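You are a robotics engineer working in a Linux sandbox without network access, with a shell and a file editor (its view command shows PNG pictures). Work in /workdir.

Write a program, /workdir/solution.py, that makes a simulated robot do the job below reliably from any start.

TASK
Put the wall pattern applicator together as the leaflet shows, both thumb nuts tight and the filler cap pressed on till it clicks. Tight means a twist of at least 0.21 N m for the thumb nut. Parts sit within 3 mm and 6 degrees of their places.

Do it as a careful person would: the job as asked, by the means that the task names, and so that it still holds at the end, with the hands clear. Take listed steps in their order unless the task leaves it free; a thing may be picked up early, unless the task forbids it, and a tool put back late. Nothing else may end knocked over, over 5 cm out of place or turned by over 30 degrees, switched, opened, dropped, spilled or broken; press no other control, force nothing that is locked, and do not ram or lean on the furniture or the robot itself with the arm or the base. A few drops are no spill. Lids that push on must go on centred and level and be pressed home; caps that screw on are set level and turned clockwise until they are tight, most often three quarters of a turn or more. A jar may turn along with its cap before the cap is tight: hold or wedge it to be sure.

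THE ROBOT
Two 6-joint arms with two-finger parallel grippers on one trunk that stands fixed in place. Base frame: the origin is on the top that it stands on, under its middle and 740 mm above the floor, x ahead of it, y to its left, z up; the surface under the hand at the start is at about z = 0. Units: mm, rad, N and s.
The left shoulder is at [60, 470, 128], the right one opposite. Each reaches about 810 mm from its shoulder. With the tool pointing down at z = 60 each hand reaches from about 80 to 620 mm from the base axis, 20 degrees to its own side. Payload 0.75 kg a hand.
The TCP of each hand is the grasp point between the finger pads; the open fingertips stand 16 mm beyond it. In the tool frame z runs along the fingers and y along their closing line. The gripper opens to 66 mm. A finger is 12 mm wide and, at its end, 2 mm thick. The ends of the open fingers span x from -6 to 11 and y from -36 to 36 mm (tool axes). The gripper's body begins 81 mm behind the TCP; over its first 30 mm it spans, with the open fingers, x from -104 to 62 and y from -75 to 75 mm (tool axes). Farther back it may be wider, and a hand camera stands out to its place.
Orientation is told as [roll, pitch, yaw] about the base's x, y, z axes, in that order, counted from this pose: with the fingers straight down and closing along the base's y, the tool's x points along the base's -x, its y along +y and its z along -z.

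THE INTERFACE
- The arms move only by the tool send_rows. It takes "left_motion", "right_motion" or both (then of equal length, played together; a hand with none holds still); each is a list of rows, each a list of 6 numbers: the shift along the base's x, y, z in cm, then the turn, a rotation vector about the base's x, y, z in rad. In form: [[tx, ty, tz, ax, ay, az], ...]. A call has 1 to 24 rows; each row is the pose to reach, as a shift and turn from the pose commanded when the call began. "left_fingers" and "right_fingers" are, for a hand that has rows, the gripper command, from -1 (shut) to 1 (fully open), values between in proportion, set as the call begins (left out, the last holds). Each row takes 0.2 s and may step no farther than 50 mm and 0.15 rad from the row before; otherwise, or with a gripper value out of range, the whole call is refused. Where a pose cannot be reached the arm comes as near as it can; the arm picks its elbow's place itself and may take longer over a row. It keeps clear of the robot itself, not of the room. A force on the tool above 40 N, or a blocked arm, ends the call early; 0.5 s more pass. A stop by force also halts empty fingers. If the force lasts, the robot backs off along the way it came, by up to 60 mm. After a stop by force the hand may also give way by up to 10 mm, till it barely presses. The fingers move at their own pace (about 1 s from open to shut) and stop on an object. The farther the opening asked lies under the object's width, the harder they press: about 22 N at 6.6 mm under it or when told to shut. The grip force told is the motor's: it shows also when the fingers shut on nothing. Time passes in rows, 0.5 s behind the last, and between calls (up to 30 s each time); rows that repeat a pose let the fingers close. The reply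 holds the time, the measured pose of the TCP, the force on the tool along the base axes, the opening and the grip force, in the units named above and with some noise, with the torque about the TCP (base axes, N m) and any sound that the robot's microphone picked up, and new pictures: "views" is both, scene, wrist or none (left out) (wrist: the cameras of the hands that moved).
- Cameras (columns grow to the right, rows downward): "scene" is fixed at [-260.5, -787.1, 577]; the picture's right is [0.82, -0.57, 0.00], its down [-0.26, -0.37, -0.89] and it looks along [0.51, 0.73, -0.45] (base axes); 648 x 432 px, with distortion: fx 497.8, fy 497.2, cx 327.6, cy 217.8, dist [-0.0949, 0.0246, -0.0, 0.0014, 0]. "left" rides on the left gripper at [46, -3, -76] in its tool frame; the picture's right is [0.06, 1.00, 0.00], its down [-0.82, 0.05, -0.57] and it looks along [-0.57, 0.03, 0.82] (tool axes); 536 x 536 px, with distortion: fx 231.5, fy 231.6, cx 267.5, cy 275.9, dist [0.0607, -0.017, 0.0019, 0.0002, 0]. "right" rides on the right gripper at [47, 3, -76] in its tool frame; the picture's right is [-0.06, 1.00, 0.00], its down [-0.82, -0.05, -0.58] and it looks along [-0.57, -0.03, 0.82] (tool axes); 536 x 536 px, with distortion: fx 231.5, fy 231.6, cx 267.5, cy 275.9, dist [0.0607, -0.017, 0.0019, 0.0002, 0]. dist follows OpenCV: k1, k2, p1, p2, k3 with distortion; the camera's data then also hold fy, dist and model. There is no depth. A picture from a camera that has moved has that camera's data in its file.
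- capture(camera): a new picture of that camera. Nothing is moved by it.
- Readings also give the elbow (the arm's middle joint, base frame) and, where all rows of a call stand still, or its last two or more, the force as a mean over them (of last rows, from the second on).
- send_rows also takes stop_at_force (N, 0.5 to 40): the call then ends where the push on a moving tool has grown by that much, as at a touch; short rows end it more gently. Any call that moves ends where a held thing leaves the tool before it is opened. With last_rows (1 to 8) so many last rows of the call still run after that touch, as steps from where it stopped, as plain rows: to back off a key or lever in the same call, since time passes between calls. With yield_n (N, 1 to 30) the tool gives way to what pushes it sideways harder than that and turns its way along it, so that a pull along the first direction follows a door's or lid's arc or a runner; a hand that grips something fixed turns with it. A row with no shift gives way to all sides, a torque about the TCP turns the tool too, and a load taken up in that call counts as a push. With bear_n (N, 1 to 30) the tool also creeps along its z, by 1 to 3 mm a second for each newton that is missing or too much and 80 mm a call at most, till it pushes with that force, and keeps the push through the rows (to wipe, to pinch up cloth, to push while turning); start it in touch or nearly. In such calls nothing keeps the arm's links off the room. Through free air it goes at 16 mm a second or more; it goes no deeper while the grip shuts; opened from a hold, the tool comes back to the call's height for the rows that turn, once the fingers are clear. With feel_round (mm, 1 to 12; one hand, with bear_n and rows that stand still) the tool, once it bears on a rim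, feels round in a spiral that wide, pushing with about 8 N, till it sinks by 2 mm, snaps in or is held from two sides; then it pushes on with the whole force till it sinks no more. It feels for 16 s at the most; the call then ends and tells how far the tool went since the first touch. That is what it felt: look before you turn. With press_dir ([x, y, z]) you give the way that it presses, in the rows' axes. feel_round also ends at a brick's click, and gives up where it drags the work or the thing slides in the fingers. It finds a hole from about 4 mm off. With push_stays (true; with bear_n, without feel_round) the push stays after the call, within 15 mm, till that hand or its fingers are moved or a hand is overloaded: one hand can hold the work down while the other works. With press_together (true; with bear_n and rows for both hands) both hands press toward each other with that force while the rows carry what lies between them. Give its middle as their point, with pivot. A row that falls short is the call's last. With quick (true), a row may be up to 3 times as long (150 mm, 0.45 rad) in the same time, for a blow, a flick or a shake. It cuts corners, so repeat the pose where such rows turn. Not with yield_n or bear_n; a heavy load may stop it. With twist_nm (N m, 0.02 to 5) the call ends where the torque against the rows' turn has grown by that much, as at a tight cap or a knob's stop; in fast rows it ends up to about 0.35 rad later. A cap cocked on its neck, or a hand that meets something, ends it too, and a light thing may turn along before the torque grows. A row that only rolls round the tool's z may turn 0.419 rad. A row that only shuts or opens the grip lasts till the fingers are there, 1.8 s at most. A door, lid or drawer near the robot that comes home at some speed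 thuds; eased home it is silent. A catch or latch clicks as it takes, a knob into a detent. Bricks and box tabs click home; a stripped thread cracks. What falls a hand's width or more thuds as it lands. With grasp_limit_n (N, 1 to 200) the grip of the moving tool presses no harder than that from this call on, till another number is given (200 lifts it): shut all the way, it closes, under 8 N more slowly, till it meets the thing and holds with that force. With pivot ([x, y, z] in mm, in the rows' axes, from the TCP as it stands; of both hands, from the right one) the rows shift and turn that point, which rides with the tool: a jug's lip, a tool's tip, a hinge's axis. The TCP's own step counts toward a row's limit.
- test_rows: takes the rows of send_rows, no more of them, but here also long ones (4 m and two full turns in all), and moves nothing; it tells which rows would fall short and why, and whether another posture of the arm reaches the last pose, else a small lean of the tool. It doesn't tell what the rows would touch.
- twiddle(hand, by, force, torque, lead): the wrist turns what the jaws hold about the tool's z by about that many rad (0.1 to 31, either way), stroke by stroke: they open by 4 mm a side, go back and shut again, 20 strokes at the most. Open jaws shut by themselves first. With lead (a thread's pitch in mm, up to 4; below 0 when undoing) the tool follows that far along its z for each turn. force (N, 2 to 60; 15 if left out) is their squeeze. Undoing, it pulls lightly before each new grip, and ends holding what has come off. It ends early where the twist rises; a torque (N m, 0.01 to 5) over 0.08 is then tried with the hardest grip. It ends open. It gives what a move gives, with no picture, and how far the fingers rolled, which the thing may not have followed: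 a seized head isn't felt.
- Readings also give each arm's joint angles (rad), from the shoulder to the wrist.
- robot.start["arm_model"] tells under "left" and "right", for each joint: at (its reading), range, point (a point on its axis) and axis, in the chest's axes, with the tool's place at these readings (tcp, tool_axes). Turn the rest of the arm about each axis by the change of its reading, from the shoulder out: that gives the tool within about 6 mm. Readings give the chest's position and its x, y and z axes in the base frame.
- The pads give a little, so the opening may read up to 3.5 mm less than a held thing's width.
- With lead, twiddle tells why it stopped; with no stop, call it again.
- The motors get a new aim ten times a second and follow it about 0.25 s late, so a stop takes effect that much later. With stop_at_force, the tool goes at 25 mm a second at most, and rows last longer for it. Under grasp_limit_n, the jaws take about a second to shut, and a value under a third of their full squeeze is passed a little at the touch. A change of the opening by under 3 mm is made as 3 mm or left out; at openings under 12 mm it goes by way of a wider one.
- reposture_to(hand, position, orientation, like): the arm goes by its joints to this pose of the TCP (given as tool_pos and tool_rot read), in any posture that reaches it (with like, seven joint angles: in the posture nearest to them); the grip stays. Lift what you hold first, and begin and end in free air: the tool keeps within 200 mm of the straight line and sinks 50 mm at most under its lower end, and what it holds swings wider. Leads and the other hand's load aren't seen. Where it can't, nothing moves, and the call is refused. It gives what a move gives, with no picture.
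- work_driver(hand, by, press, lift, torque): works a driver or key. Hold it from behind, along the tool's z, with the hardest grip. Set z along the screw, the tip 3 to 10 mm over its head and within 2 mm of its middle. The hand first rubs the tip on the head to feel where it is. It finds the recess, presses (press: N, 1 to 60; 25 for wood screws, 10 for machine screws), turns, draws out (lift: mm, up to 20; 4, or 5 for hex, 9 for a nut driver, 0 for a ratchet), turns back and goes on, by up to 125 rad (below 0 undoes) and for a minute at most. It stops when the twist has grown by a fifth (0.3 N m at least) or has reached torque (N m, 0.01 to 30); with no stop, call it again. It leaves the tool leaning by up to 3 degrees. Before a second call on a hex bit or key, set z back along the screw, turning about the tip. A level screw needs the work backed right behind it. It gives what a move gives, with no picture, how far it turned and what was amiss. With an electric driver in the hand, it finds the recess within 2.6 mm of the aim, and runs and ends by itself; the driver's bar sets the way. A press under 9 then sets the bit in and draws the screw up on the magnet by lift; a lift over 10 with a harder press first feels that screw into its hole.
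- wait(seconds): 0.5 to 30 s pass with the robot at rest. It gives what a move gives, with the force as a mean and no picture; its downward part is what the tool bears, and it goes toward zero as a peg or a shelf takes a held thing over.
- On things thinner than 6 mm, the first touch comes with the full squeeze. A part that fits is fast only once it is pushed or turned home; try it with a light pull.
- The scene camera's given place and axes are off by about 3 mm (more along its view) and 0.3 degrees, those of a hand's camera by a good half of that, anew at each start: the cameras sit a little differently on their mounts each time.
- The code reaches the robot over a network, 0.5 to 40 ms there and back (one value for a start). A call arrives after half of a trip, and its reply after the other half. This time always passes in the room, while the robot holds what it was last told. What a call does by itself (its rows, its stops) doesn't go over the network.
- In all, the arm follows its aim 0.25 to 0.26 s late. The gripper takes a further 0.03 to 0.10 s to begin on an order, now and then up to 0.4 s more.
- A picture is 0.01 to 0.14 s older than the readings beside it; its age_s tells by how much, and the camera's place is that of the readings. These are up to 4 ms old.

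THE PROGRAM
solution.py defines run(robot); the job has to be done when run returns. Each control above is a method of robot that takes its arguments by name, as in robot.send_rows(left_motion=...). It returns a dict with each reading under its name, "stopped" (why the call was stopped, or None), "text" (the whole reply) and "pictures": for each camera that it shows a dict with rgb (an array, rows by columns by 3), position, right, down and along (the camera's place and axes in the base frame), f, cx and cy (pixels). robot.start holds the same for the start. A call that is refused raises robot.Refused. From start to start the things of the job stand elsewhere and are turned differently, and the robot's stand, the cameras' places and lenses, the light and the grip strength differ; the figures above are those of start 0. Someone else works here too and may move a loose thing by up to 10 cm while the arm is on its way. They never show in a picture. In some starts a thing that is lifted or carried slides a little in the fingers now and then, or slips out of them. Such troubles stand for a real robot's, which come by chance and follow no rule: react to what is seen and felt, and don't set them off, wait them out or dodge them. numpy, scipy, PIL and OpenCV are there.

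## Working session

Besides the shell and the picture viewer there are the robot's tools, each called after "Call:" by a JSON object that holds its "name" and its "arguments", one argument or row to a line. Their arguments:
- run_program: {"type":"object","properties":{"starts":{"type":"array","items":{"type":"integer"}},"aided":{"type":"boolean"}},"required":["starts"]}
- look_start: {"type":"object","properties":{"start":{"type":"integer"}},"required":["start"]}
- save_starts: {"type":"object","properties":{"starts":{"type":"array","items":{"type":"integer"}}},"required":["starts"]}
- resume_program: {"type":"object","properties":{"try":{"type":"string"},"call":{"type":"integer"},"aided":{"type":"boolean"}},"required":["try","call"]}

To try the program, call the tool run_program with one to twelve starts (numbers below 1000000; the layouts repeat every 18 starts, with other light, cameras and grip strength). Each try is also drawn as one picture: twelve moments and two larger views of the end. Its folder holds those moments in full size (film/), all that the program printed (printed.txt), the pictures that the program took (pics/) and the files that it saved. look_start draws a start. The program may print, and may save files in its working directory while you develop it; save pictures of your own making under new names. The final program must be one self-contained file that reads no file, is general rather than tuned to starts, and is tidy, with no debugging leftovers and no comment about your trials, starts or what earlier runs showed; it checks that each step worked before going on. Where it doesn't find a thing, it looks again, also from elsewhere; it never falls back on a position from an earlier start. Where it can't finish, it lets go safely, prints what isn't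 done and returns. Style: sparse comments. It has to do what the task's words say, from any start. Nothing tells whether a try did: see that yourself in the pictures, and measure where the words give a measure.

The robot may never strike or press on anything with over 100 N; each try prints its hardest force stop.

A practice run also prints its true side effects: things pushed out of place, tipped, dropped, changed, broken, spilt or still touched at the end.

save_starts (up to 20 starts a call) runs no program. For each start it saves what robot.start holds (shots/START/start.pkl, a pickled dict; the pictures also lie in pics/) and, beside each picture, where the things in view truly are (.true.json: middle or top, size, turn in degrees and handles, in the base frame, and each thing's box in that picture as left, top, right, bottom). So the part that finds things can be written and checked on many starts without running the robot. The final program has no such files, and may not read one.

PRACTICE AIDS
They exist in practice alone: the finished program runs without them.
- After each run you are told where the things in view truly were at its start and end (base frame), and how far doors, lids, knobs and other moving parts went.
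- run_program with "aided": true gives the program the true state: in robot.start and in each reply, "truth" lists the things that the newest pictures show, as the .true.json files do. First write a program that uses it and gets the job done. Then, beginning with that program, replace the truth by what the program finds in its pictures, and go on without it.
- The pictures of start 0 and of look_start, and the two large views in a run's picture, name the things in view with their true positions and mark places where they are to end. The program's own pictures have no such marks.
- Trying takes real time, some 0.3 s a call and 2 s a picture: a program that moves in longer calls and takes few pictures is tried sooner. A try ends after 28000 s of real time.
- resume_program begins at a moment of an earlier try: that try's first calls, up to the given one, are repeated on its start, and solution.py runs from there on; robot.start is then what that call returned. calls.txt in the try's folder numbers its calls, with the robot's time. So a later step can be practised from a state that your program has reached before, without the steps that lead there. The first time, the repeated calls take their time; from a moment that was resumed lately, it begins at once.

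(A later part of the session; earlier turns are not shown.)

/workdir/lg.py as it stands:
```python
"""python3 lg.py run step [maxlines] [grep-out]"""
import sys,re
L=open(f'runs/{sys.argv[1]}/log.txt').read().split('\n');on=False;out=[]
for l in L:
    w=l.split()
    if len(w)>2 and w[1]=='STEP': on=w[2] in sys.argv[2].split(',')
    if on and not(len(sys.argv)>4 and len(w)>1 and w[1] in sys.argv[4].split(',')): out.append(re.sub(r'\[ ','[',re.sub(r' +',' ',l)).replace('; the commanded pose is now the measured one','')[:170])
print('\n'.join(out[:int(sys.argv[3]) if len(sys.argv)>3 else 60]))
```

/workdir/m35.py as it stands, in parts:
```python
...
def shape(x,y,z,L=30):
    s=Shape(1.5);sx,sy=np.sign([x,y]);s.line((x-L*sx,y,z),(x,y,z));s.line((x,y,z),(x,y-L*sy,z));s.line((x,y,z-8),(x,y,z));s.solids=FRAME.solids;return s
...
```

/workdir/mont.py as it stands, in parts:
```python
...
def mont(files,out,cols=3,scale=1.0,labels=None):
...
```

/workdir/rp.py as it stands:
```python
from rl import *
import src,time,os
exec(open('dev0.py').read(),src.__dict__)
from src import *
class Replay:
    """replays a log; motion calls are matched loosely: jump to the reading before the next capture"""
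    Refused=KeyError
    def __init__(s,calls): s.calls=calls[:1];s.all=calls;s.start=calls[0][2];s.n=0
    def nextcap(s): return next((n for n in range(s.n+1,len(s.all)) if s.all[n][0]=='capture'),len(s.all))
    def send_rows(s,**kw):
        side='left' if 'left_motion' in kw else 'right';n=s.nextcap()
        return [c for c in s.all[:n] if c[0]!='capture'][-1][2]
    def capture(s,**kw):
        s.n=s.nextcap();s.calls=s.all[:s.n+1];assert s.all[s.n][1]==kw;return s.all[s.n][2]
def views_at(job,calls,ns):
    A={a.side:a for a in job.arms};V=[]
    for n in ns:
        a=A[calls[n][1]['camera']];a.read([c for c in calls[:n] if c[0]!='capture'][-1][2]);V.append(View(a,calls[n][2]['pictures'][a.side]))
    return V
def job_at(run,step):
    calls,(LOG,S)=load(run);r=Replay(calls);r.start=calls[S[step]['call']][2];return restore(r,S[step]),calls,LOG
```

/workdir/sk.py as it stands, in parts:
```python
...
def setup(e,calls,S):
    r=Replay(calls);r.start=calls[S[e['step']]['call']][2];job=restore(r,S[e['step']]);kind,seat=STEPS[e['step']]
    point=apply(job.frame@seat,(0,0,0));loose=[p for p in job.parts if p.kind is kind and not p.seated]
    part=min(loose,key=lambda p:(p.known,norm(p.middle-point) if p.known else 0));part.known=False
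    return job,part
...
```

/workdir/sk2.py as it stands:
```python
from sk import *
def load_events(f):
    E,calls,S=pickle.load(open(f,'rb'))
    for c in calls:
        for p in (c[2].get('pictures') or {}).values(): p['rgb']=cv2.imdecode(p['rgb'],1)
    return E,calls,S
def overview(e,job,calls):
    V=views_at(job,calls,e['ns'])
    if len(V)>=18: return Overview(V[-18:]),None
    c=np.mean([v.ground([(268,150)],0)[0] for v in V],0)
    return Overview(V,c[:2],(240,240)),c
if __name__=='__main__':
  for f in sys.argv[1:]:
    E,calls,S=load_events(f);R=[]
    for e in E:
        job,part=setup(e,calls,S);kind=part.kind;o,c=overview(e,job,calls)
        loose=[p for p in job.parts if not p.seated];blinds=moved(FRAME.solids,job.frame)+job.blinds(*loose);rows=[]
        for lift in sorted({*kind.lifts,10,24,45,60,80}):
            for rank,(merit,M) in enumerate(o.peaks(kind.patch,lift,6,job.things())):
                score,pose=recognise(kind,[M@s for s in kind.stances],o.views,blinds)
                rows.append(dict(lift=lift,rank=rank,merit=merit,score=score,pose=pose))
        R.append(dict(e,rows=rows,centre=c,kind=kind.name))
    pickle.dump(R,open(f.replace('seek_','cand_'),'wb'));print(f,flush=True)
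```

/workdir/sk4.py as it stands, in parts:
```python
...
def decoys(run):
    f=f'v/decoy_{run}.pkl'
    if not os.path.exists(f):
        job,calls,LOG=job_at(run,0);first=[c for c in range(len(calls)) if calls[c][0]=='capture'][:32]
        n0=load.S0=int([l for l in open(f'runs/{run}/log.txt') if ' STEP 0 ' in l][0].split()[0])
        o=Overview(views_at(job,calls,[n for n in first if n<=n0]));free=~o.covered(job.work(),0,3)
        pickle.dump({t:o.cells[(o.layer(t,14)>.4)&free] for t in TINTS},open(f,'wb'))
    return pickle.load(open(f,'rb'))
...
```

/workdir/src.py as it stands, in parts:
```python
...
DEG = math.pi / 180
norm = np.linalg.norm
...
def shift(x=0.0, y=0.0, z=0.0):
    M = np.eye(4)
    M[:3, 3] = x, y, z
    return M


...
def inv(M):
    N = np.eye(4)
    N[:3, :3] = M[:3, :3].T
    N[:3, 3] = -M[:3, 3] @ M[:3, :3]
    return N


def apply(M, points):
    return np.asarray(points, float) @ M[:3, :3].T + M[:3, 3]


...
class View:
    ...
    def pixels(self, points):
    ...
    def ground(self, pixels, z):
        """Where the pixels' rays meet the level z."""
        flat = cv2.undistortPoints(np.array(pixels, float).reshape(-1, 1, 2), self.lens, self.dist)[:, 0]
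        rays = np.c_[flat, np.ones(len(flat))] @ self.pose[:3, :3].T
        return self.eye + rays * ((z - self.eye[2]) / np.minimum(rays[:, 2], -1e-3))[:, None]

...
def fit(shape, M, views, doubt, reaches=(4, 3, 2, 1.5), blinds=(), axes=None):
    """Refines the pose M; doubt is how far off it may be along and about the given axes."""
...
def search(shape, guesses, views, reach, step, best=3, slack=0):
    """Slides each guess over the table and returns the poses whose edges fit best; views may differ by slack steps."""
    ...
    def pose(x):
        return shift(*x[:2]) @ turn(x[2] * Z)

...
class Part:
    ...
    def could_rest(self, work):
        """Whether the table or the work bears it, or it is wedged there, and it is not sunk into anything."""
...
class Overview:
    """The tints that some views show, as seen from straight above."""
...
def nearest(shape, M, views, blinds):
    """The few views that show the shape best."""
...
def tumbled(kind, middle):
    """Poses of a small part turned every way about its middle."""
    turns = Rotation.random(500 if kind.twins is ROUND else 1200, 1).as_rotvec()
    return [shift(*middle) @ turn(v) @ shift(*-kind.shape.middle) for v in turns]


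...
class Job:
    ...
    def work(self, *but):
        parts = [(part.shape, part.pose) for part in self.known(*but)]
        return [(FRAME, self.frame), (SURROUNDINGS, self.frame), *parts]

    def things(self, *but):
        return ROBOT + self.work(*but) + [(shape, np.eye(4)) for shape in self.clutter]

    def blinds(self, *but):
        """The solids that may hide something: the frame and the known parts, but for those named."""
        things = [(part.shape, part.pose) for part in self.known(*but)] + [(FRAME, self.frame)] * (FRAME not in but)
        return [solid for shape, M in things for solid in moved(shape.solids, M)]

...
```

```bash
cd /workdir && cat sk.py; ls v/seek_* ; for s in 3012 3013 3015 3016; do echo == $s; python3 lg.py 042_start$s 12,13 400 stroke,aligned,entered,frame,load,slide\?,down,last,tight,seen,truth | cut -c1-150 | head -42; done
```

```text
"""seek events: python3 sk.py 'glob' -> v/seek_<run>.pkl (light cache)"""
from rp import *
import sys,glob,os
NAME={'wiper':'paint wiper'}
def events(run):
    calls,(LOG,S)=load(run);L=[l.split() for l in open(f'runs/{run}/log.txt').read().split('\n') if l[:1].isdigit()]
    first=S[0]['call'];out=[];step=0;prev=first;last=None
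    for w in L:
        n=int(w[0])
        if w[1]=='STEP': step=int(w[2])
        if n>first and (w[1]=='found' or w[1]=='TROUBLE' and 'nowhere' in w) :
            ns=[k for k in range(prev+1,n+1) if calls[k][0]=='capture']
            if ns: out.append(dict(run=run,n=n,step=step,ns=ns,line=' '.join(w),cause=last))
        if w[1] in('TROUBLE','STEP','FAILED','last','put'): prev=max(n,first); last=' '.join(w[1:]) if w[1]!='FAILED' else last
    return out,calls,S
def setup(e,calls,S):
    r=Replay(calls);r.start=calls[S[e['step']]['call']][2];job=restore(r,S[e['step']]);kind,seat=STEPS[e['step']]
    point=apply(job.frame@seat,(0,0,0));loose=[p for p in job.parts if p.kind is kind and not p.seated]
    part=min(loose,key=lambda p:(p.known,norm(p.middle-point) if p.known else 0));part.known=False
    return job,part
def truth(e,calls,job,part):
    T={}
    for k in range(e['ns'][0],e['ns'][-1]+1):
        for t in calls[k][2].get('truth',[]):
            if t['name']==NAME.get(part.kind.name,part.kind.name) and not any(p.kind is part.kind and norm((p.middle-t['centre'])[:2])<22 for p in job.known()): T[tuple(t['centre'])]=t
    return list(T.values())
if __name__=='__main__':
  for d in sorted(glob.glob(sys.argv[1])):
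    run=os.path.basename(d)
    if not os.path.exists(d+'/log.pkl'): continue
    E,calls,S=events(run)
    for e in E:
        job,part=setup(e,calls,S);T=truth(e,calls,job,part);e['truth']=T
    need=set(k for e in E for k in e['ns'])
    light=[(c[0],c[1] if c[0]=='capture' else {},{k:v for k,v in c[2].items() if k!='truth' and(k!='pictures' or i in need or i==0)}) for i,c in enumerate(calls)]
    for c in light:
        for p in (c[2].get('pictures') or {}).values(): p['rgb']=cv2.imencode('.png',p['rgb'])[1]
    if E: pickle.dump((E,light,S),open(f'v/seek_{run}.pkl','wb'))
    print(run,len(E),sum(len(e['truth'])==1 for e in E),flush=True)
v/seek_029_start234.pkl
v/seek_029_start235.pkl
v/seek_029_start237.pkl
v/seek_029_start238.pkl
v/seek_029_start239.pkl
v/seek_029_start240.pkl
v/seek_029_start241.pkl
v/seek_029_start242.pkl
v/seek_029_start243.pkl
v/seek_031_start245.pkl
v/seek_031_start249.pkl
v/seek_032_start249.pkl
v/seek_032_start254.pkl
v/seek_032_start255.pkl
v/seek_032_start260.pkl
v/seek_032_start261.pkl
== 3012
766 STEP 12 thumb nut t 1445.80
766 plan thumb nut False right [0.17 -0. -0.98] 0.39 [120. -100. 0.] [0. 0. 1.]
770 pick thumb nut score 0.87/125 [-0.7 -0.83 1.58 0. -0.05 6.93]
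770 plan thumb nut False right [0.17 -0. -0.99] 0.20 [120. -100. 0.] [0. 0. 1.]
778 gripped 27.20 0.00 [0.51 -0.17 1.08 -0. 0. -0.01] [0.4 0.1 3. ]
790 put -0.54 [-0.2 -1. 9.9]
793 plan thumb nut True left [-0. 0. -1.] 0.00 [236.7 133.52 80. ] [0. 0. 1.]
800 pick thumb nut score 0.67/133 [1.93 0.06 -0.71 -0.01 0.03 20. ]
800 plan thumb nut True left [-0. 0. -1.] 0.00 [236.7 133.52 80. ] [0. 0. 1.]
808 gripped 26.20 0.00 [1.96 0.12 0.58 -0. 0.01 0. ] [-0.2 5.3 0.3]
810 DROP thumb nut [266.99 38.32 115.11] [4.18 12.07 108. ]
811 TROUBLE thumb nut dropped for the test
860 found thumb nut 0.62 [167.48 133.67 46.98] [0.9 -0.43 -0.08] None
860 plan thumb nut False left [0.8 0.18 -0.57] 3.64 [120. 100. 0.] [0. 0. 1.]
865 pick thumb nut score 0.63/186 [-29.28 11.11 19.87 -76.31 154.96 -12.97]
865 plan thumb nut False right [0.27 -0.42 -0.87] 3.08 [188. -180. 14.1] [-1. -0. 0.]
872 pick thumb nut score 0.53/141 [4.23 -6.19 -5.02 17.41 6.43 83.47]
872 TROUBLE thumb nut it is not where it was
926 found thumb nut 0.55 [354.31 -447.34 31.98] [-0. -0. 1.] None
926 plan thumb nut False right [0. -0. -1.] 1.45 [120. 100. 0.] [0. 0. 1.]
930 pick thumb nut score 0.82/95 [6.09 1.75 -22.68 0.01 -0.02 -0. ]
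930 plan thumb nut False right [-0.17 0. -0.98] 0.50 [120. 100. 0.] [0. 0. 1.]
938 gripped 26.90 0.00 [1.34 -0.45 0.84 -0. 0. 0. ] [-0.9 1. 6.4]
948 put -1.63 [-0.7 -1.1 6.2]
951 plan thumb nut True left [-0. 0. -1.] 0.00 [236.7 133.52 80. ] [0. 0. 1.]
958 pick thumb nut score 0.69/132 [3.06 -1.33 0.01 0. 0.03 20. ]
958 plan thumb nut True left [-0. 0. -1.] 0.00 [236.7 133.52 80. ] [0. 0. 1.]
966 gripped 26.60 0.00 [1.02 -0.05 1.82 0. -0. -0. ] [0.5 -1.6 3.4]
1034 STEP 13 thumb nut t 2096.60
1034 plan thumb nut True right [-0. 0. -1.] 0.00 [236.06 -80.48 80. ] [0. 0. 1.]
1039 pick thumb nut score 0.12/153 [-10.09 2.23 12.97 56.27 -63.67 97.8 ]
1039 TROUBLE thumb nut it is not where it was
1088 TROUBLE thumb nut it is nowhere to be seen
1137 TROUBLE thumb nut it is nowhere to be seen
1186 TROUBLE thumb nut it is nowhere to be seen
1233 found thumb nut 0.47 [203.41 426.36 10.63] [-0. 0.64 0.77] None
1233 plan thumb nut False left [0.1 0.32 -0.94] 1.83 [100. -180. 0.] [0. 0. 1.]
1238 pick thumb nut score 0.52/178 [-23.49 9.49 35.81 -132.23 -0.44 0.67]
1238 plan thumb nut False left [0.77 0.24 -0.59] 2.99 [100. -180. 0.] [0. 0. 1.]
1243 pick thumb nut score 0.45/162 [-1.97 0.23 -1.22 -0.12 1.15 0.05]
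1243 TROUBLE thumb nut it is not where it was
1295 TROUBLE thumb nut it is nowhere to be seen
== 3013
503 STEP 12 thumb nut t 948.70
503 plan thumb nut False right [-0.64 -0. -0.77] 4.14 [140. -40. 0.] [0. 0. 1.]
507 pick thumb nut score 0.90/135 [-0.32 0.58 1.07 0.02 0.1 10. ]
507 plan thumb nut False right [-0.64 -0. -0.77] 3.70 [140. -40. 0.] [0. 0. 1.]
520 gripped 26.40 0.00 [0.06 3.52 1.67 -0.01 -0.02 -0.01] [-0.2 0.7 3.7]
529 put -0.12 [1.6 -2.4 7.7]
532 plan thumb nut True left [-0. 0. -1.] 0.00 [240.24 236.36 80. ] [0. 0. 1.]
539 pick thumb nut score 0.92/133 [-1.02 -1.45 -0.07 0. 0.02 6.88]
539 plan thumb nut True left [-0. 0. -1.] 0.00 [240.24 236.36 80. ] [0. 0. 1.]
549 gripped 26.90 0.00 [-0.18 -0.41 0.76 -0. -0. -0. ] [0.2 1. 2.9]
551 DROP thumb nut [225.29 130.56 116.55] [-40.26 2.07 108. ]
552 TROUBLE thumb nut dropped for the test
600 TROUBLE thumb nut it is nowhere to be seen
648 TROUBLE thumb nut it is nowhere to be seen
696 TROUBLE thumb nut it is nowhere to be seen
742 found thumb nut 0.46 [196.17 375.51 14.07] [0. 1. 0.] None
742 plan thumb nut False left [0.68 0. -0.73] 3.73 [120. 100. 0.] [0. 0. 1.]
746 pick thumb nut score 0.35/164 [6.87 -3.19 -13.4 0.08 8.33 -0.01]
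746 TROUBLE thumb nut it is not where it was
794 found thumb nut 0.45 [258.9 -230.83 31.98] [-0. -0. 1.] thumb nut [262.0, -234.0, 8.0] yaw 12.0 tilt 0
794 plan thumb nut False right [0. -0. -1.] 0.50 [180. -40. 0.] [0. 0. 1.]
798 pick thumb nut score 0.98/88 [0.91 -3.97 -22.62 0. 0. 6.87]
798 plan thumb nut False right [0. 0. -1.] 0.06 [180. -40. 0.] [0. 0. 1.]
806 gripped 26.40 0.00 [-0.79 -0.33 1. -0. -0. 0. ] [1.6 2. 4.9]
813 put 0.84 [-0.2 -0.8 7.6]
816 plan thumb nut True left [-0. 0. -1.] 0.00 [240.24 236.36 80. ] [0. 0. 1.]
823 pick thumb nut score 0.92/132 [0.56 0.41 0.11 0. 0.01 20. ]
823 plan thumb nut True left [-0. -0. -1.] 0.00 [240.24 236.36 80. ] [0. 0. 1.]
831 gripped 26.20 0.00 [0.75 -0.87 0.56 0.01 0. -0.01] [0. 1.8 3.8]
880 STEP 13 thumb nut t 1797.60
880 plan thumb nut True right [-0. -0. -1.] 0.16 [239.13 22.36 80. ] [0. 0. 1.]
885 pick thumb nut score 0.23/161 [7.23 -17.24 10.24 -71.67 7.31 -127.82]
885 TROUBLE thumb nut it is not where it was
934 found thumb nut 0.69 [236.87 42.02 72.73] [-0.65 -0.66 -0.38] None
934 plan thumb nut False left [-0.04 0. -1. ] 2.78 [172. -120. 14.1] [-0.5 -0.87 0. ]
939 pick thumb nut score 0.67/72 [1.73 8.84 -9.29 0.67 0.67 0.38]
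939 TROUBLE thumb nut it is not where it was
953 found thumb nut 0.69 [355.58 -8.02 10.66] [0. 0.64 0.77] None
953 plan thumb nut False right [-0.14 -0.16 -0.98] 2.47 [180. -40. 0.] [0. 0. 1.]
957 pick thumb nut score 0.47/154 [10.99 -8.73 23.51 -33.69 159.21 27.26]
957 TROUBLE thumb nut it is not where it was
1009 found thumb nut 0.62 [288.49 41.54 72.69] [0.91 0.04 -0.41] None
== 3015
518 STEP 12 thumb nut t 938.70
518 plan thumb nut True right [-0. -0. -1.] 0.32 [234.64 36.14 80. ] [0. 0. 1.]
522 pick thumb nut score 0.80/132 [-0.81 1.29 1.18 0. -0.07 7.07]
522 plan thumb nut True right [-0. -0. -1.] 0.32 [234.64 36.14 80. ] [0. 0. 1.]
529 gripped 26.80 0.00 [0.37 -0.41 0.43 0. -0. 0. ] [0.2 0.5 2.5]
531 DROP thumb nut [340.4 -24.66 116.53] [79.94 46.63 108. ]
532 TROUBLE thumb nut dropped for the test
581 TROUBLE thumb nut it is nowhere to be seen
631 found thumb nut 0.71 [406.89 -99.21 26.02] [-0.77 -0.6 -0.22] None
631 plan thumb nut True right [-0. 0. -1.]
636 pick thumb nut score 0.00/0 [1.34 -0.2 -1.8 121.29 -69.71 84.28]
636 TROUBLE thumb nut it is not where it was
688 found thumb nut 0.62 [406.86 -101.6 26.58] [-0.89 0.39 -0.22] None
688 plan thumb nut True right [-0.42 0. -0.91]
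692 pick thumb nut score 0.88/50 [6.75 -2.1 -2.57 -7.55 -18.38 -0.34]
692 TROUBLE thumb nut it is not where it was
742 found thumb nut 0.50 [326.35 -22.67 90.61] [0. 0.64 0.77] thumb nut [337.0, -25.0, 88.0] yaw -151.0 tilt 134
742 plan thumb nut True right [0.64 0. -0.77] 0.33 [234.64 36.14 80. ] [0. 0. 1.]
747 pick thumb nut score 0.72/113 [7.73 -12.04 -1.46 -40.74 25.81 107.91]
747 plan thumb nut False left [0.44 0.01 -0.9 ] 1.59 [100. 200. 0.] [0. 0. 1.]
754 pick thumb nut score 0.62/118 [-0.14 0.48 1.38 -0.38 -0.08 -1.34]
754 plan thumb nut True right [0.27 -0.05 -0.96] 0.33 [234.64 36.14 80. ] [0. 0. 1.]
761 pick thumb nut score 0.51/93 [-4.52 -1.8 -2.29 -0.43 15.95 19.44]
761 TROUBLE thumb nut it is not where it was
811 found thumb nut 0.48 [241.76 -405.6 34.62] [-0. 0.64 0.77] None
811 plan thumb nut True right [0.56 0.32 -0.77] 0.33 [234.64 36.14 80. ] [0. 0. 1.]
815 pick thumb nut score 1.00/15 [2.81 -26.82 -15.78 -39.63 6.99 19.18]
815 plan thumb nut True right [0. 0. -1.] 0.32 [234.64 36.14 80. ] [0. 0. 1.]
819 pick thumb nut score 0.94/88 [-1.48 0.14 2.29 -0.04 -0.05 10. ]
819 plan thumb nut True right [-0. -0. -1.] 0.32 [234.64 36.14 80. ] [0. 0. 1.]
827 gripped 26.80 0.00 [1.44 -0.78 0.44 -0. 0. -0.01] [1.1 0.6 5.3]
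829 TROUBLE thumb nut it slipped out of the fingers
880 found thumb nut 0.51 [332.26 -25.39 86.97] [0.3 0.64 -0.71] thumb nut [337.0, -25.0, 88.0] yaw -151.0 tilt 134
880 plan thumb nut False left [-0.26 -0.12 -0.96] 2.94 [93.07 196. 14.1 ] [0. 1. 0.]
885 pick thumb nut score 0.71/184 [0.47 1.35 -0.37 0.25 0.42 -0.49]
885 plan thumb nut False left [-0.27 -0.12 -0.96] 2.50 [93.07 196. 14.1 ] [0. 1. 0.]
892 gripped 26.80 0.00 [-0.87 0.06 0.8 0. -0.01 0. ] [1.4 -1.1 4.4]
901 put -0.27 [-0.7 2.5 7. ]
904 plan thumb nut False left [0.68 -0. -0.73] 3.48 [180. 100. 0.] [0. 0. 1.]
909 pick thumb nut score 0.81/138 [0.36 0.28 0.49 0.01 0.82 -0. ]
909 plan thumb nut False left [0.68 -0. -0.73] 3.03 [180. 100. 0.] [0. 0. 1.]
917 gripped 26.20 0.00 [0.5 0.32 0.64 -0. 0. 0.01] [0.6 0.2 3.3]
== 3016
646 STEP 12 thumb nut t 1242.70
646 plan thumb nut False right [-0. -0. -1.] 0.39 [140. -40. 0.] [0. 0. 1.]
650 pick thumb nut score 0.84/133 [0.34 -0.08 0.3 0.04 -0.06 20. ]
650 plan thumb nut False right [-0. -0. -1.] 0.29 [140. -40. 0.] [0. 0. 1.]
659 gripped 26.40 0.00 [0.01 -0.21 0.84 0. 0. 0. ] [-0.2 0.6 6.4]
668 put 0.31 [0.2 -1.4 10.1]
671 plan thumb nut True left [-0. 0. -1.] 0.00 [291.14 187.71 80. ] [0. 0. 1.]
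678 pick thumb nut score 0.89/132 [-0.24 0.22 1.13 -0.03 0.02 20. ]
678 plan thumb nut True left [0. 0. -1.] 0.00 [291.14 187.71 80. ] [0. 0. 1.]
686 gripped 27.00 0.00 [-0.31 -0.32 -0.42 -0. -0. 0. ] [0.8 -2.6 7.7]
688 DROP thumb nut [326.1 120.41 115.92] [9.72 40.29 108. ]
689 TROUBLE thumb nut dropped for the test
737 TROUBLE thumb nut it is nowhere to be seen
785 TROUBLE thumb nut it is nowhere to be seen
833 found thumb nut 0.50 [258.79 -262.06 14.1 ] [-0. 1. 0.] None
833 plan thumb nut False right [0.68 -0. -0.73] 3.34 [140. -40. 0.] [0. 0. 1.]
837 pick thumb nut score 0.66/181 [-1.11 -13.28 -0.95 8.7 -0.11 0.01]
837 plan thumb nut False right [0.68 -0.26 -0.68] 5.28 [140. -40. 0.] [0. 0. 1.]
851 TROUBLE thumb nut the fingers do not get down to it
854 plan thumb nut False right [0.7 0. -0.71] 4.30 [140. -40. 0.] [0. 0. 1.]
858 pick thumb nut score 0.66/175 [0.05 4.28 0.54 -6.42 -0.22 6.5 ]
858 plan thumb nut False right [0.71 -0.01 -0.7 ] 3.59 [140. -40. 0.] [0. 0. 1.]
870 TROUBLE thumb nut the fingers do not get down to it
873 plan thumb nut False right [0.54 -0.51 -0.67] 4.74 [140. -40. 0.] [0. 0. 1.]
877 pick thumb nut score 0.70/152 [-4.48 -4.04 -1.34 8.96 0.34 0.56]
877 plan thumb nut False right [0.73 -0.02 -0.68] 7.71 [140. -40. 0.] [0. 0. 1.]
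889 TROUBLE thumb nut the fingers do not get down to it
892 plan thumb nut False right [0.73 -0.02 -0.68] 8.88 [140. -40. 0.] [0. 0. 1.]
896 pick thumb nut score 0.59/164 [5.32 -1.72 1.72 -10.97 -0.12 0.95]
896 TROUBLE thumb nut it is not where it was
948 TROUBLE thumb nut it is nowhere to be seen
994 TROUBLE thumb nut it is nowhere to be seen
1040 TROUBLE thumb nut it is nowhere to be seen
1088 TROUBLE thumb nut it is nowhere to be seen
1136 found thumb nut 0.66 [615.7 -208.52 31.98] [-0. -0. 1.] None
1136 plan thumb nut False right [-0.34 0. -0.94] 1.11 [180. 80. 0.] [0. 0. 1.]
1141 pick thumb nut score 0.91/100 [13.88 4.19 -22.99 0.01 -0.05 -6.87]
1141 plan thumb nut False right [-0.34 -0. -0.94] 0.94 [180. 80. 0.] [0. 0. 1.]
1145 pick thumb nut score 0.82/83 [0.85 0.4 -1.04 -0.36 -0.56 97.76]
1145 TROUBLE thumb nut it is not where it was
1145 FAILED thumb nut it is not where it was
1147 STEP 13 thumb nut t 2405.60
```

```bash
cd /workdir && for r in 027 028 029 031 032 034 035 042; do for d in runs/${r}_start*; do [ -f $d/log.txt ] && grep -h "TROUBLE" $d/log.txt | grep -E "slipped|left the tool" | sed "s|^|$(basename $d) |" | cut -c1-90; done; done 2>/dev/null | awk '{print $1,$2,$4,$5}' | column -c 200; for d in runs/036_* runs/040_*; do echo $d $(grep -h "again\|Stopped" $d/printed.txt | cut -c1-70 | uniq -c | head -5 | tr '\n' '|'); done; grep -c . runs/036_*/calls.txt | head -3; grep -h "left the tool" runs/036_*/calls.txt | head
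```

```text
runs/036_start1002
runs/036_start1003 1 Stopped: the fingers do not get down to it. Not done: keeper bar, thum|
runs/036_start1004 1 Stopped: stopped in row 22 (left hand): the arm was blocked; the comma|
runs/036_start1005
runs/036_start1006
runs/036_start1007
runs/036_start1008
runs/036_start1009
runs/036_start1011
runs/036_start1014
runs/040_start2000 1 Trying the bearing block again: it is not where it was| 1 Trying the wiper again: it slipped out of the fingers| 1 Trying the thumb nut again: it slipped out of the fingers|
runs/040_start2001 1 Trying the bearing block again: it is not where it was| 1 Trying the wiper again: it does not sit right in the fingers| 1 Trying the wiper again: it is not where it was|
runs/040_start2002
runs/040_start2003 1 Trying the bearing block again: it slipped out of the fingers|
runs/040_start2004 1 Trying the wiper again: it is not at its place| 10 Trying the wiper again: it is not where it was| 1 Stopped: it is not where it was. Not done: wiper, keeper bar, keeper b|
runs/040_start2005
runs/040_start2006 1 Trying the bearing block again: it slipped out of the fingers| 1 Trying the wiper again: the grip missed| 2 Trying the thumb nut again: it slipped out of the fingers|
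runs/040_start2007
runs/040_start2008 1 Trying the bearing block again: it is not where it was| 1 Trying the thumb nut again: it slipped out of the fingers| 3 Trying the thumb nut again: it is nowhere to be seen| 1 Trying the thumb nut again: there is no way to hold it| 2 Trying the thumb nut again: it is not where it was|
runs/040_start2009 1 Trying the sponge roller again: it slipped out of the fingers|
runs/036_start1002/calls.txt:750
runs/036_start1003/calls.txt:771
runs/036_start1004/calls.txt:3bash: column: command not found
```

```bash
cd /workdir && for r in 027 028 029 031 032 034 035 042; do for d in runs/${r}_start*; do [ -f $d/log.txt ] && { x=$(grep -h "TROUBLE" $d/log.txt | grep -E "slipped|left the tool" | awk '{printf "%s:%s ", $1,$3}'); [ -n "$x" ] && echo $(basename $d) $x; }; done; done 2>/dev/null; ls -d runs/0{27,28,29,31,32,34,35,42}_start* | wc -l
```

```text
028_start219 653:thumb
028_start220 289:pattern
028_start221 544:thumb
028_start223 283:pattern
028_start225 237:bearing 429:wiper 533:keeper
029_start235 622:wiper 837:thumb
029_start237 168:bearing 648:thumb
029_start239 394:wiper
029_start242 267:bearing 804:thumb 830:thumb
029_start243 836:thumb
031_start249 475:bearing 499:bearing
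032_start249 281:bearing 447:pattern 509:pattern 835:keeper
032_start254 493:bearing
032_start256 318:pattern
032_start257 139:bearing
032_start259 720:bearing
032_start262 651:sponge 755:scoop
034_start273 183:bearing 456:pattern 1158:thumb
034_start275 370:scoop
034_start279 545:thumb
035_start301 119:it
035_start304 136:it
042_start3014 353:pattern 1345:filler
042_start3015 829:thumb 1019:thumb 1074:thumb
042_start3016 214:bearing
80
```

```bash
cd /workdir && time python3 sk.py 'runs/042_start*' 2>&1 | tail; cat > x5.py <<'E'
from sk2 import *
ims=[];labs=[]
for s in 3009,3012,3013,3014,3015,3016,3022,3007,3019:
    f=f'v/seek_042_start{s}.pkl'
    if not os.path.exists(f): continue
    E,calls,S=load_events(f);seen=set()
    for e in E:
        if len(e['truth'])!=1: continue
        t=e['truth'][0];key=tuple(np.round(np.array(t['centre'])/15))
        if key in seen: continue
        seen.add(key);job,part=setup(e,calls,S);V=views_at(job,calls,e['ns'][:3])
        print(s,e['n'],t['name'],t['centre'],t['tilt'],'in frame',apply(inv(job.frame),t['centre']),len(e['ns']))
        if t['centre'][2]<30 or part.kind.long: continue
        for v in V:
            c=v.pixels(np.array(t['centre']));sc=2.5;A=np.array([[sc,0,100-c[0]*sc],[0,sc,100-c[1]*sc]])
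            ims.append(cv2.warpAffine(v.rgb[:,:,::-1],A,(200,200),flags=cv2.INTER_CUBIC));labs.append(f'{s} {e["n"]}')
mont(ims,'v/a.png',9,labels=labs)
E
python3 x5.py 2>&1 | tail -40
```

```text
042_start3007 0 0
042_start3009 5 5
042_start3012 14 14
042_start3013 16 16
042_start3014 13 13
042_start3015 9 9
042_start3016 15 15
042_start3017 27 0
042_start3019 1 1
042_start3022 3 3
3009 700 thumb nut [294.0, 95.0, 87.0] 48 in frame [32.87 13.15 87.  ] 21
3012 289 bearing block [291.0, -246.0, 13.0] 0 in frame [  29.43 -272.36   13.  ] 3
3012 551 paint wiper [349.0, 46.0, 57.0] 14 in frame [86.56 19.81 57.  ] 21
3012 860 thumb nut [287.0, 44.0, 85.0] 38 in frame [24.56 17.63 85.  ] 21
3013 600 thumb nut [243.0, 125.0, 85.0] 143 in frame [-22.66  -4.34  85.  ] 21
3013 1405 filler cap [295.0, 124.0, 86.0] 39 in frame [29.34 -5.08 86.  ] 3
3014 401 pattern roller [381.0, 311.0, 56.0] 50 in frame [ 59.01 230.9   56.  ] 21
3014 1173 thumb nut [306.0, 168.0, 80.0] 15 in frame [-15.83  87.82  80.  ] 21
3014 1354 filler cap [139.0, -157.0, 8.0] 0 in frame [-182.47 -237.37    8.  ] 3
3015 581 thumb nut [337.0, -25.0, 88.0] 134 in frame [76.55 46.19 88.  ] 21
3015 1028 thumb nut [231.0, -452.0, 8.0] 180 in frame [ -28.1  -381.15    8.  ] 3
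3015 1086 thumb nut [86.0, 195.0, 8.0] 180 in frame [-175.15  265.39    8.  ] 3
3015 1275 filler cap [242.0, -125.0, 86.0] 144 in frame [-18.13 -54.11  86.  ] 3
3016 86 bearing block [121.0, 116.0, 13.0] 0 in frame [-196.21   35.45   13.  ] 3
3016 226 bearing block [177.0, 64.0, 7.0] 90 in frame [-140.26  -16.6     7.  ] 3
3016 737 thumb nut [345.0, 120.0, 85.0] 128 in frame [27.8  39.25 85.  ] 21
3022 84 bearing block [179.0, 142.0, 13.0] 0 in frame [-136.28  -37.19   13.  ] 3
3022 723 thumb nut [341.0, 206.0, 85.0] 7 in frame [26.71 24.24 85.  ] 21
3019 783 filler cap [381.0, 55.0, 91.0] 28 in frame [ 69.86 -25.97  91.  ] 3
real	0m54.247s
user	0m45.231s
sys	0m2.300s
```

View /workdir/v/a.png

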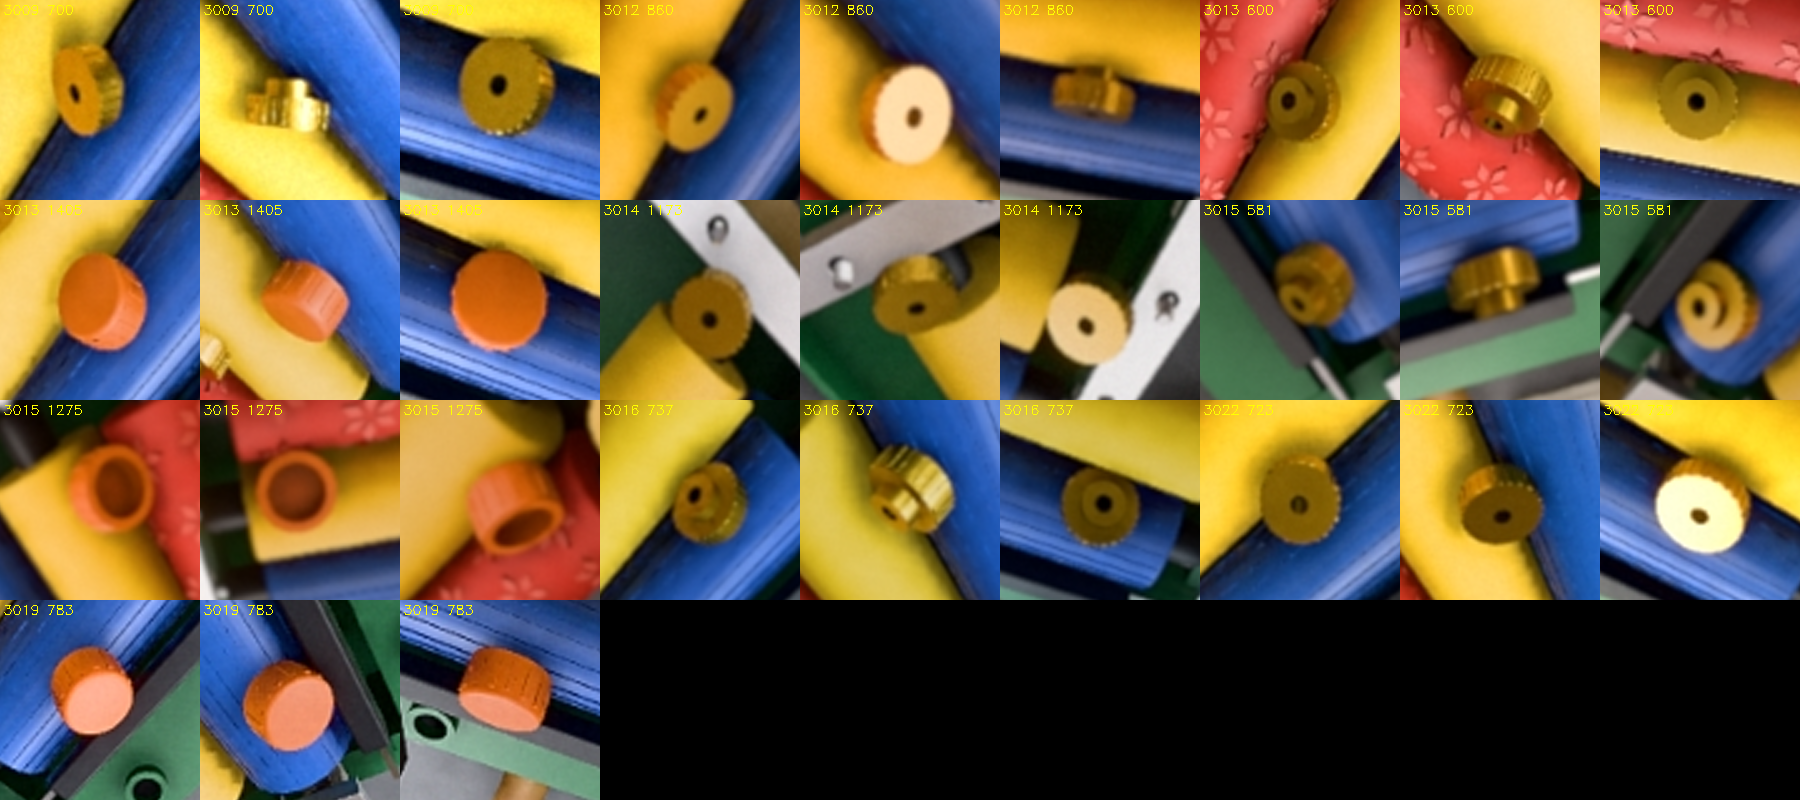

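```bash
cd /workdir && cat > ev.py <<'E'
"""distinct seek events with truth -> small pickles: python3 ev.py"""
from sk2 import *
from sk4 import decoys
import glob
def all_events(pattern='*'):
    for f in sorted(glob.glob(f'v/seek_{pattern}.pkl')):
        E,calls,S=load_events(f);seen=set()
        for e in E:
            if len(e['truth'])!=1: continue
            t=e['truth'][0];key=tuple(np.round(np.array(t['centre'])/15))
            if key in seen: continue
            seen.add(key);job,part=setup(e,calls,S)
            if not any(len(v) for v in job.decoys.values()): job.decoys=decoys(e['run'])
            V=views_at(job,calls,e['ns']);c=np.mean([v.ground([(268,150)],0)[0] for v in V[:3]],0);part.last=shift(*c)
            yield e,t,job,part,V,c
E
cat > x6.py <<'E'
from ev import *
for e,t,job,part,V,c in all_events('042*'):
    k=part.kind
    if t['centre'][2]<30 or k.long: continue
    V=V[:3];T=np.array(t['centre']);blinds=job.blinds()
    t0=time.time()
    views=nearest(k.shape,shift(*T),V,blinds)
    guesses=search(k.shape,tumbled(k,T+[4,-4,3]),views,12,1.5,6,slack=1)
    best=max((fit(k.shape,g,views,[4,4,4,.2,.2,.2],(5,3,2,1.5),blinds) for g in guesses),key=evidence)
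    above=Overview(V,apply(job.frame,(26,0,0))[:2],(160,160))
    peaks=sorted([p for lift in range(0,91,9) for p in above.peaks(k.patch,lift,3,job.things())],key=lambda p:-p[0])
    rank=[(i,round(float(m),2)) for i,(m,M) in enumerate(peaks) if norm((M[:3,3]+9*Z-T)*[1,1,.7])<14]
    print(e['run'][-4:],k.name,len(views),[int(norm(v.eye-T)) for v in V],'score %.2f/%d'%(best.score,best.count),apply(best.pose,k.shape.middle)-T,'tilt %.0f'%(math.acos(best.pose[2,2])/DEG),t['tilt'],'%.1fs'%(time.time()-t0),rank,len(peaks),Part(k,best.pose).could_rest(job.work()))
E
python3 x6.py 2>&1 | tail -20
```

```text
3009 thumb nut 3 [237, 212, 200] score 0.81/222 [-4.9   1.98  0.71] tilt 49 48 2.1s [] 33 True
3012 thumb nut 3 [239, 198, 220] score 0.66/204 [-2.97 -3.42  0.83] tilt 36 38 2.0s [] 33 True
3013 thumb nut 3 [240, 204, 218] score 0.68/272 [-0.29 -0.88  0.41] tilt 144 143 2.1s [] 33 True
3013 filler cap 3 [233, 215, 194] score 0.89/141 [ 0.66 -0.49  0.74] tilt 40 39 1.9s [(0, 0.4), (1, 0.26)] 24 True
3014 thumb nut 3 [241, 213, 207] score 0.71/185 [ 6.34  0.8  -0.19] tilt 16 15 1.8s [(32, 0.17)] 33 True
3015 thumb nut 3 [236, 203, 206] score 0.59/269 [-4.87 -1.24  0.58] tilt 136 134 1.8s [(0, 0.43)] 33 True
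3015 filler cap 3 [239, 220, 200] score 0.88/303 [-4.94 -1.28  0.2 ] tilt 143 144 1.7s [(0, 0.37), (2, 0.26)] 32 True
3016 thumb nut 3 [240, 205, 219] score 0.67/279 [1.92 0.77 0.23] tilt 130 128 1.8s [] 33 True
3019 filler cap 3 [234, 210, 208] score 0.93/148 [-4.46  0.39  0.9 ] tilt 28 28 1.8s [(0, 0.5), (1, 0.36)] 27 True
3022 thumb nut 3 [237, 212, 203] score 0.73/200 [-0.42  1.29  0.84] tilt 8 7 1.9s [] 33 True
```

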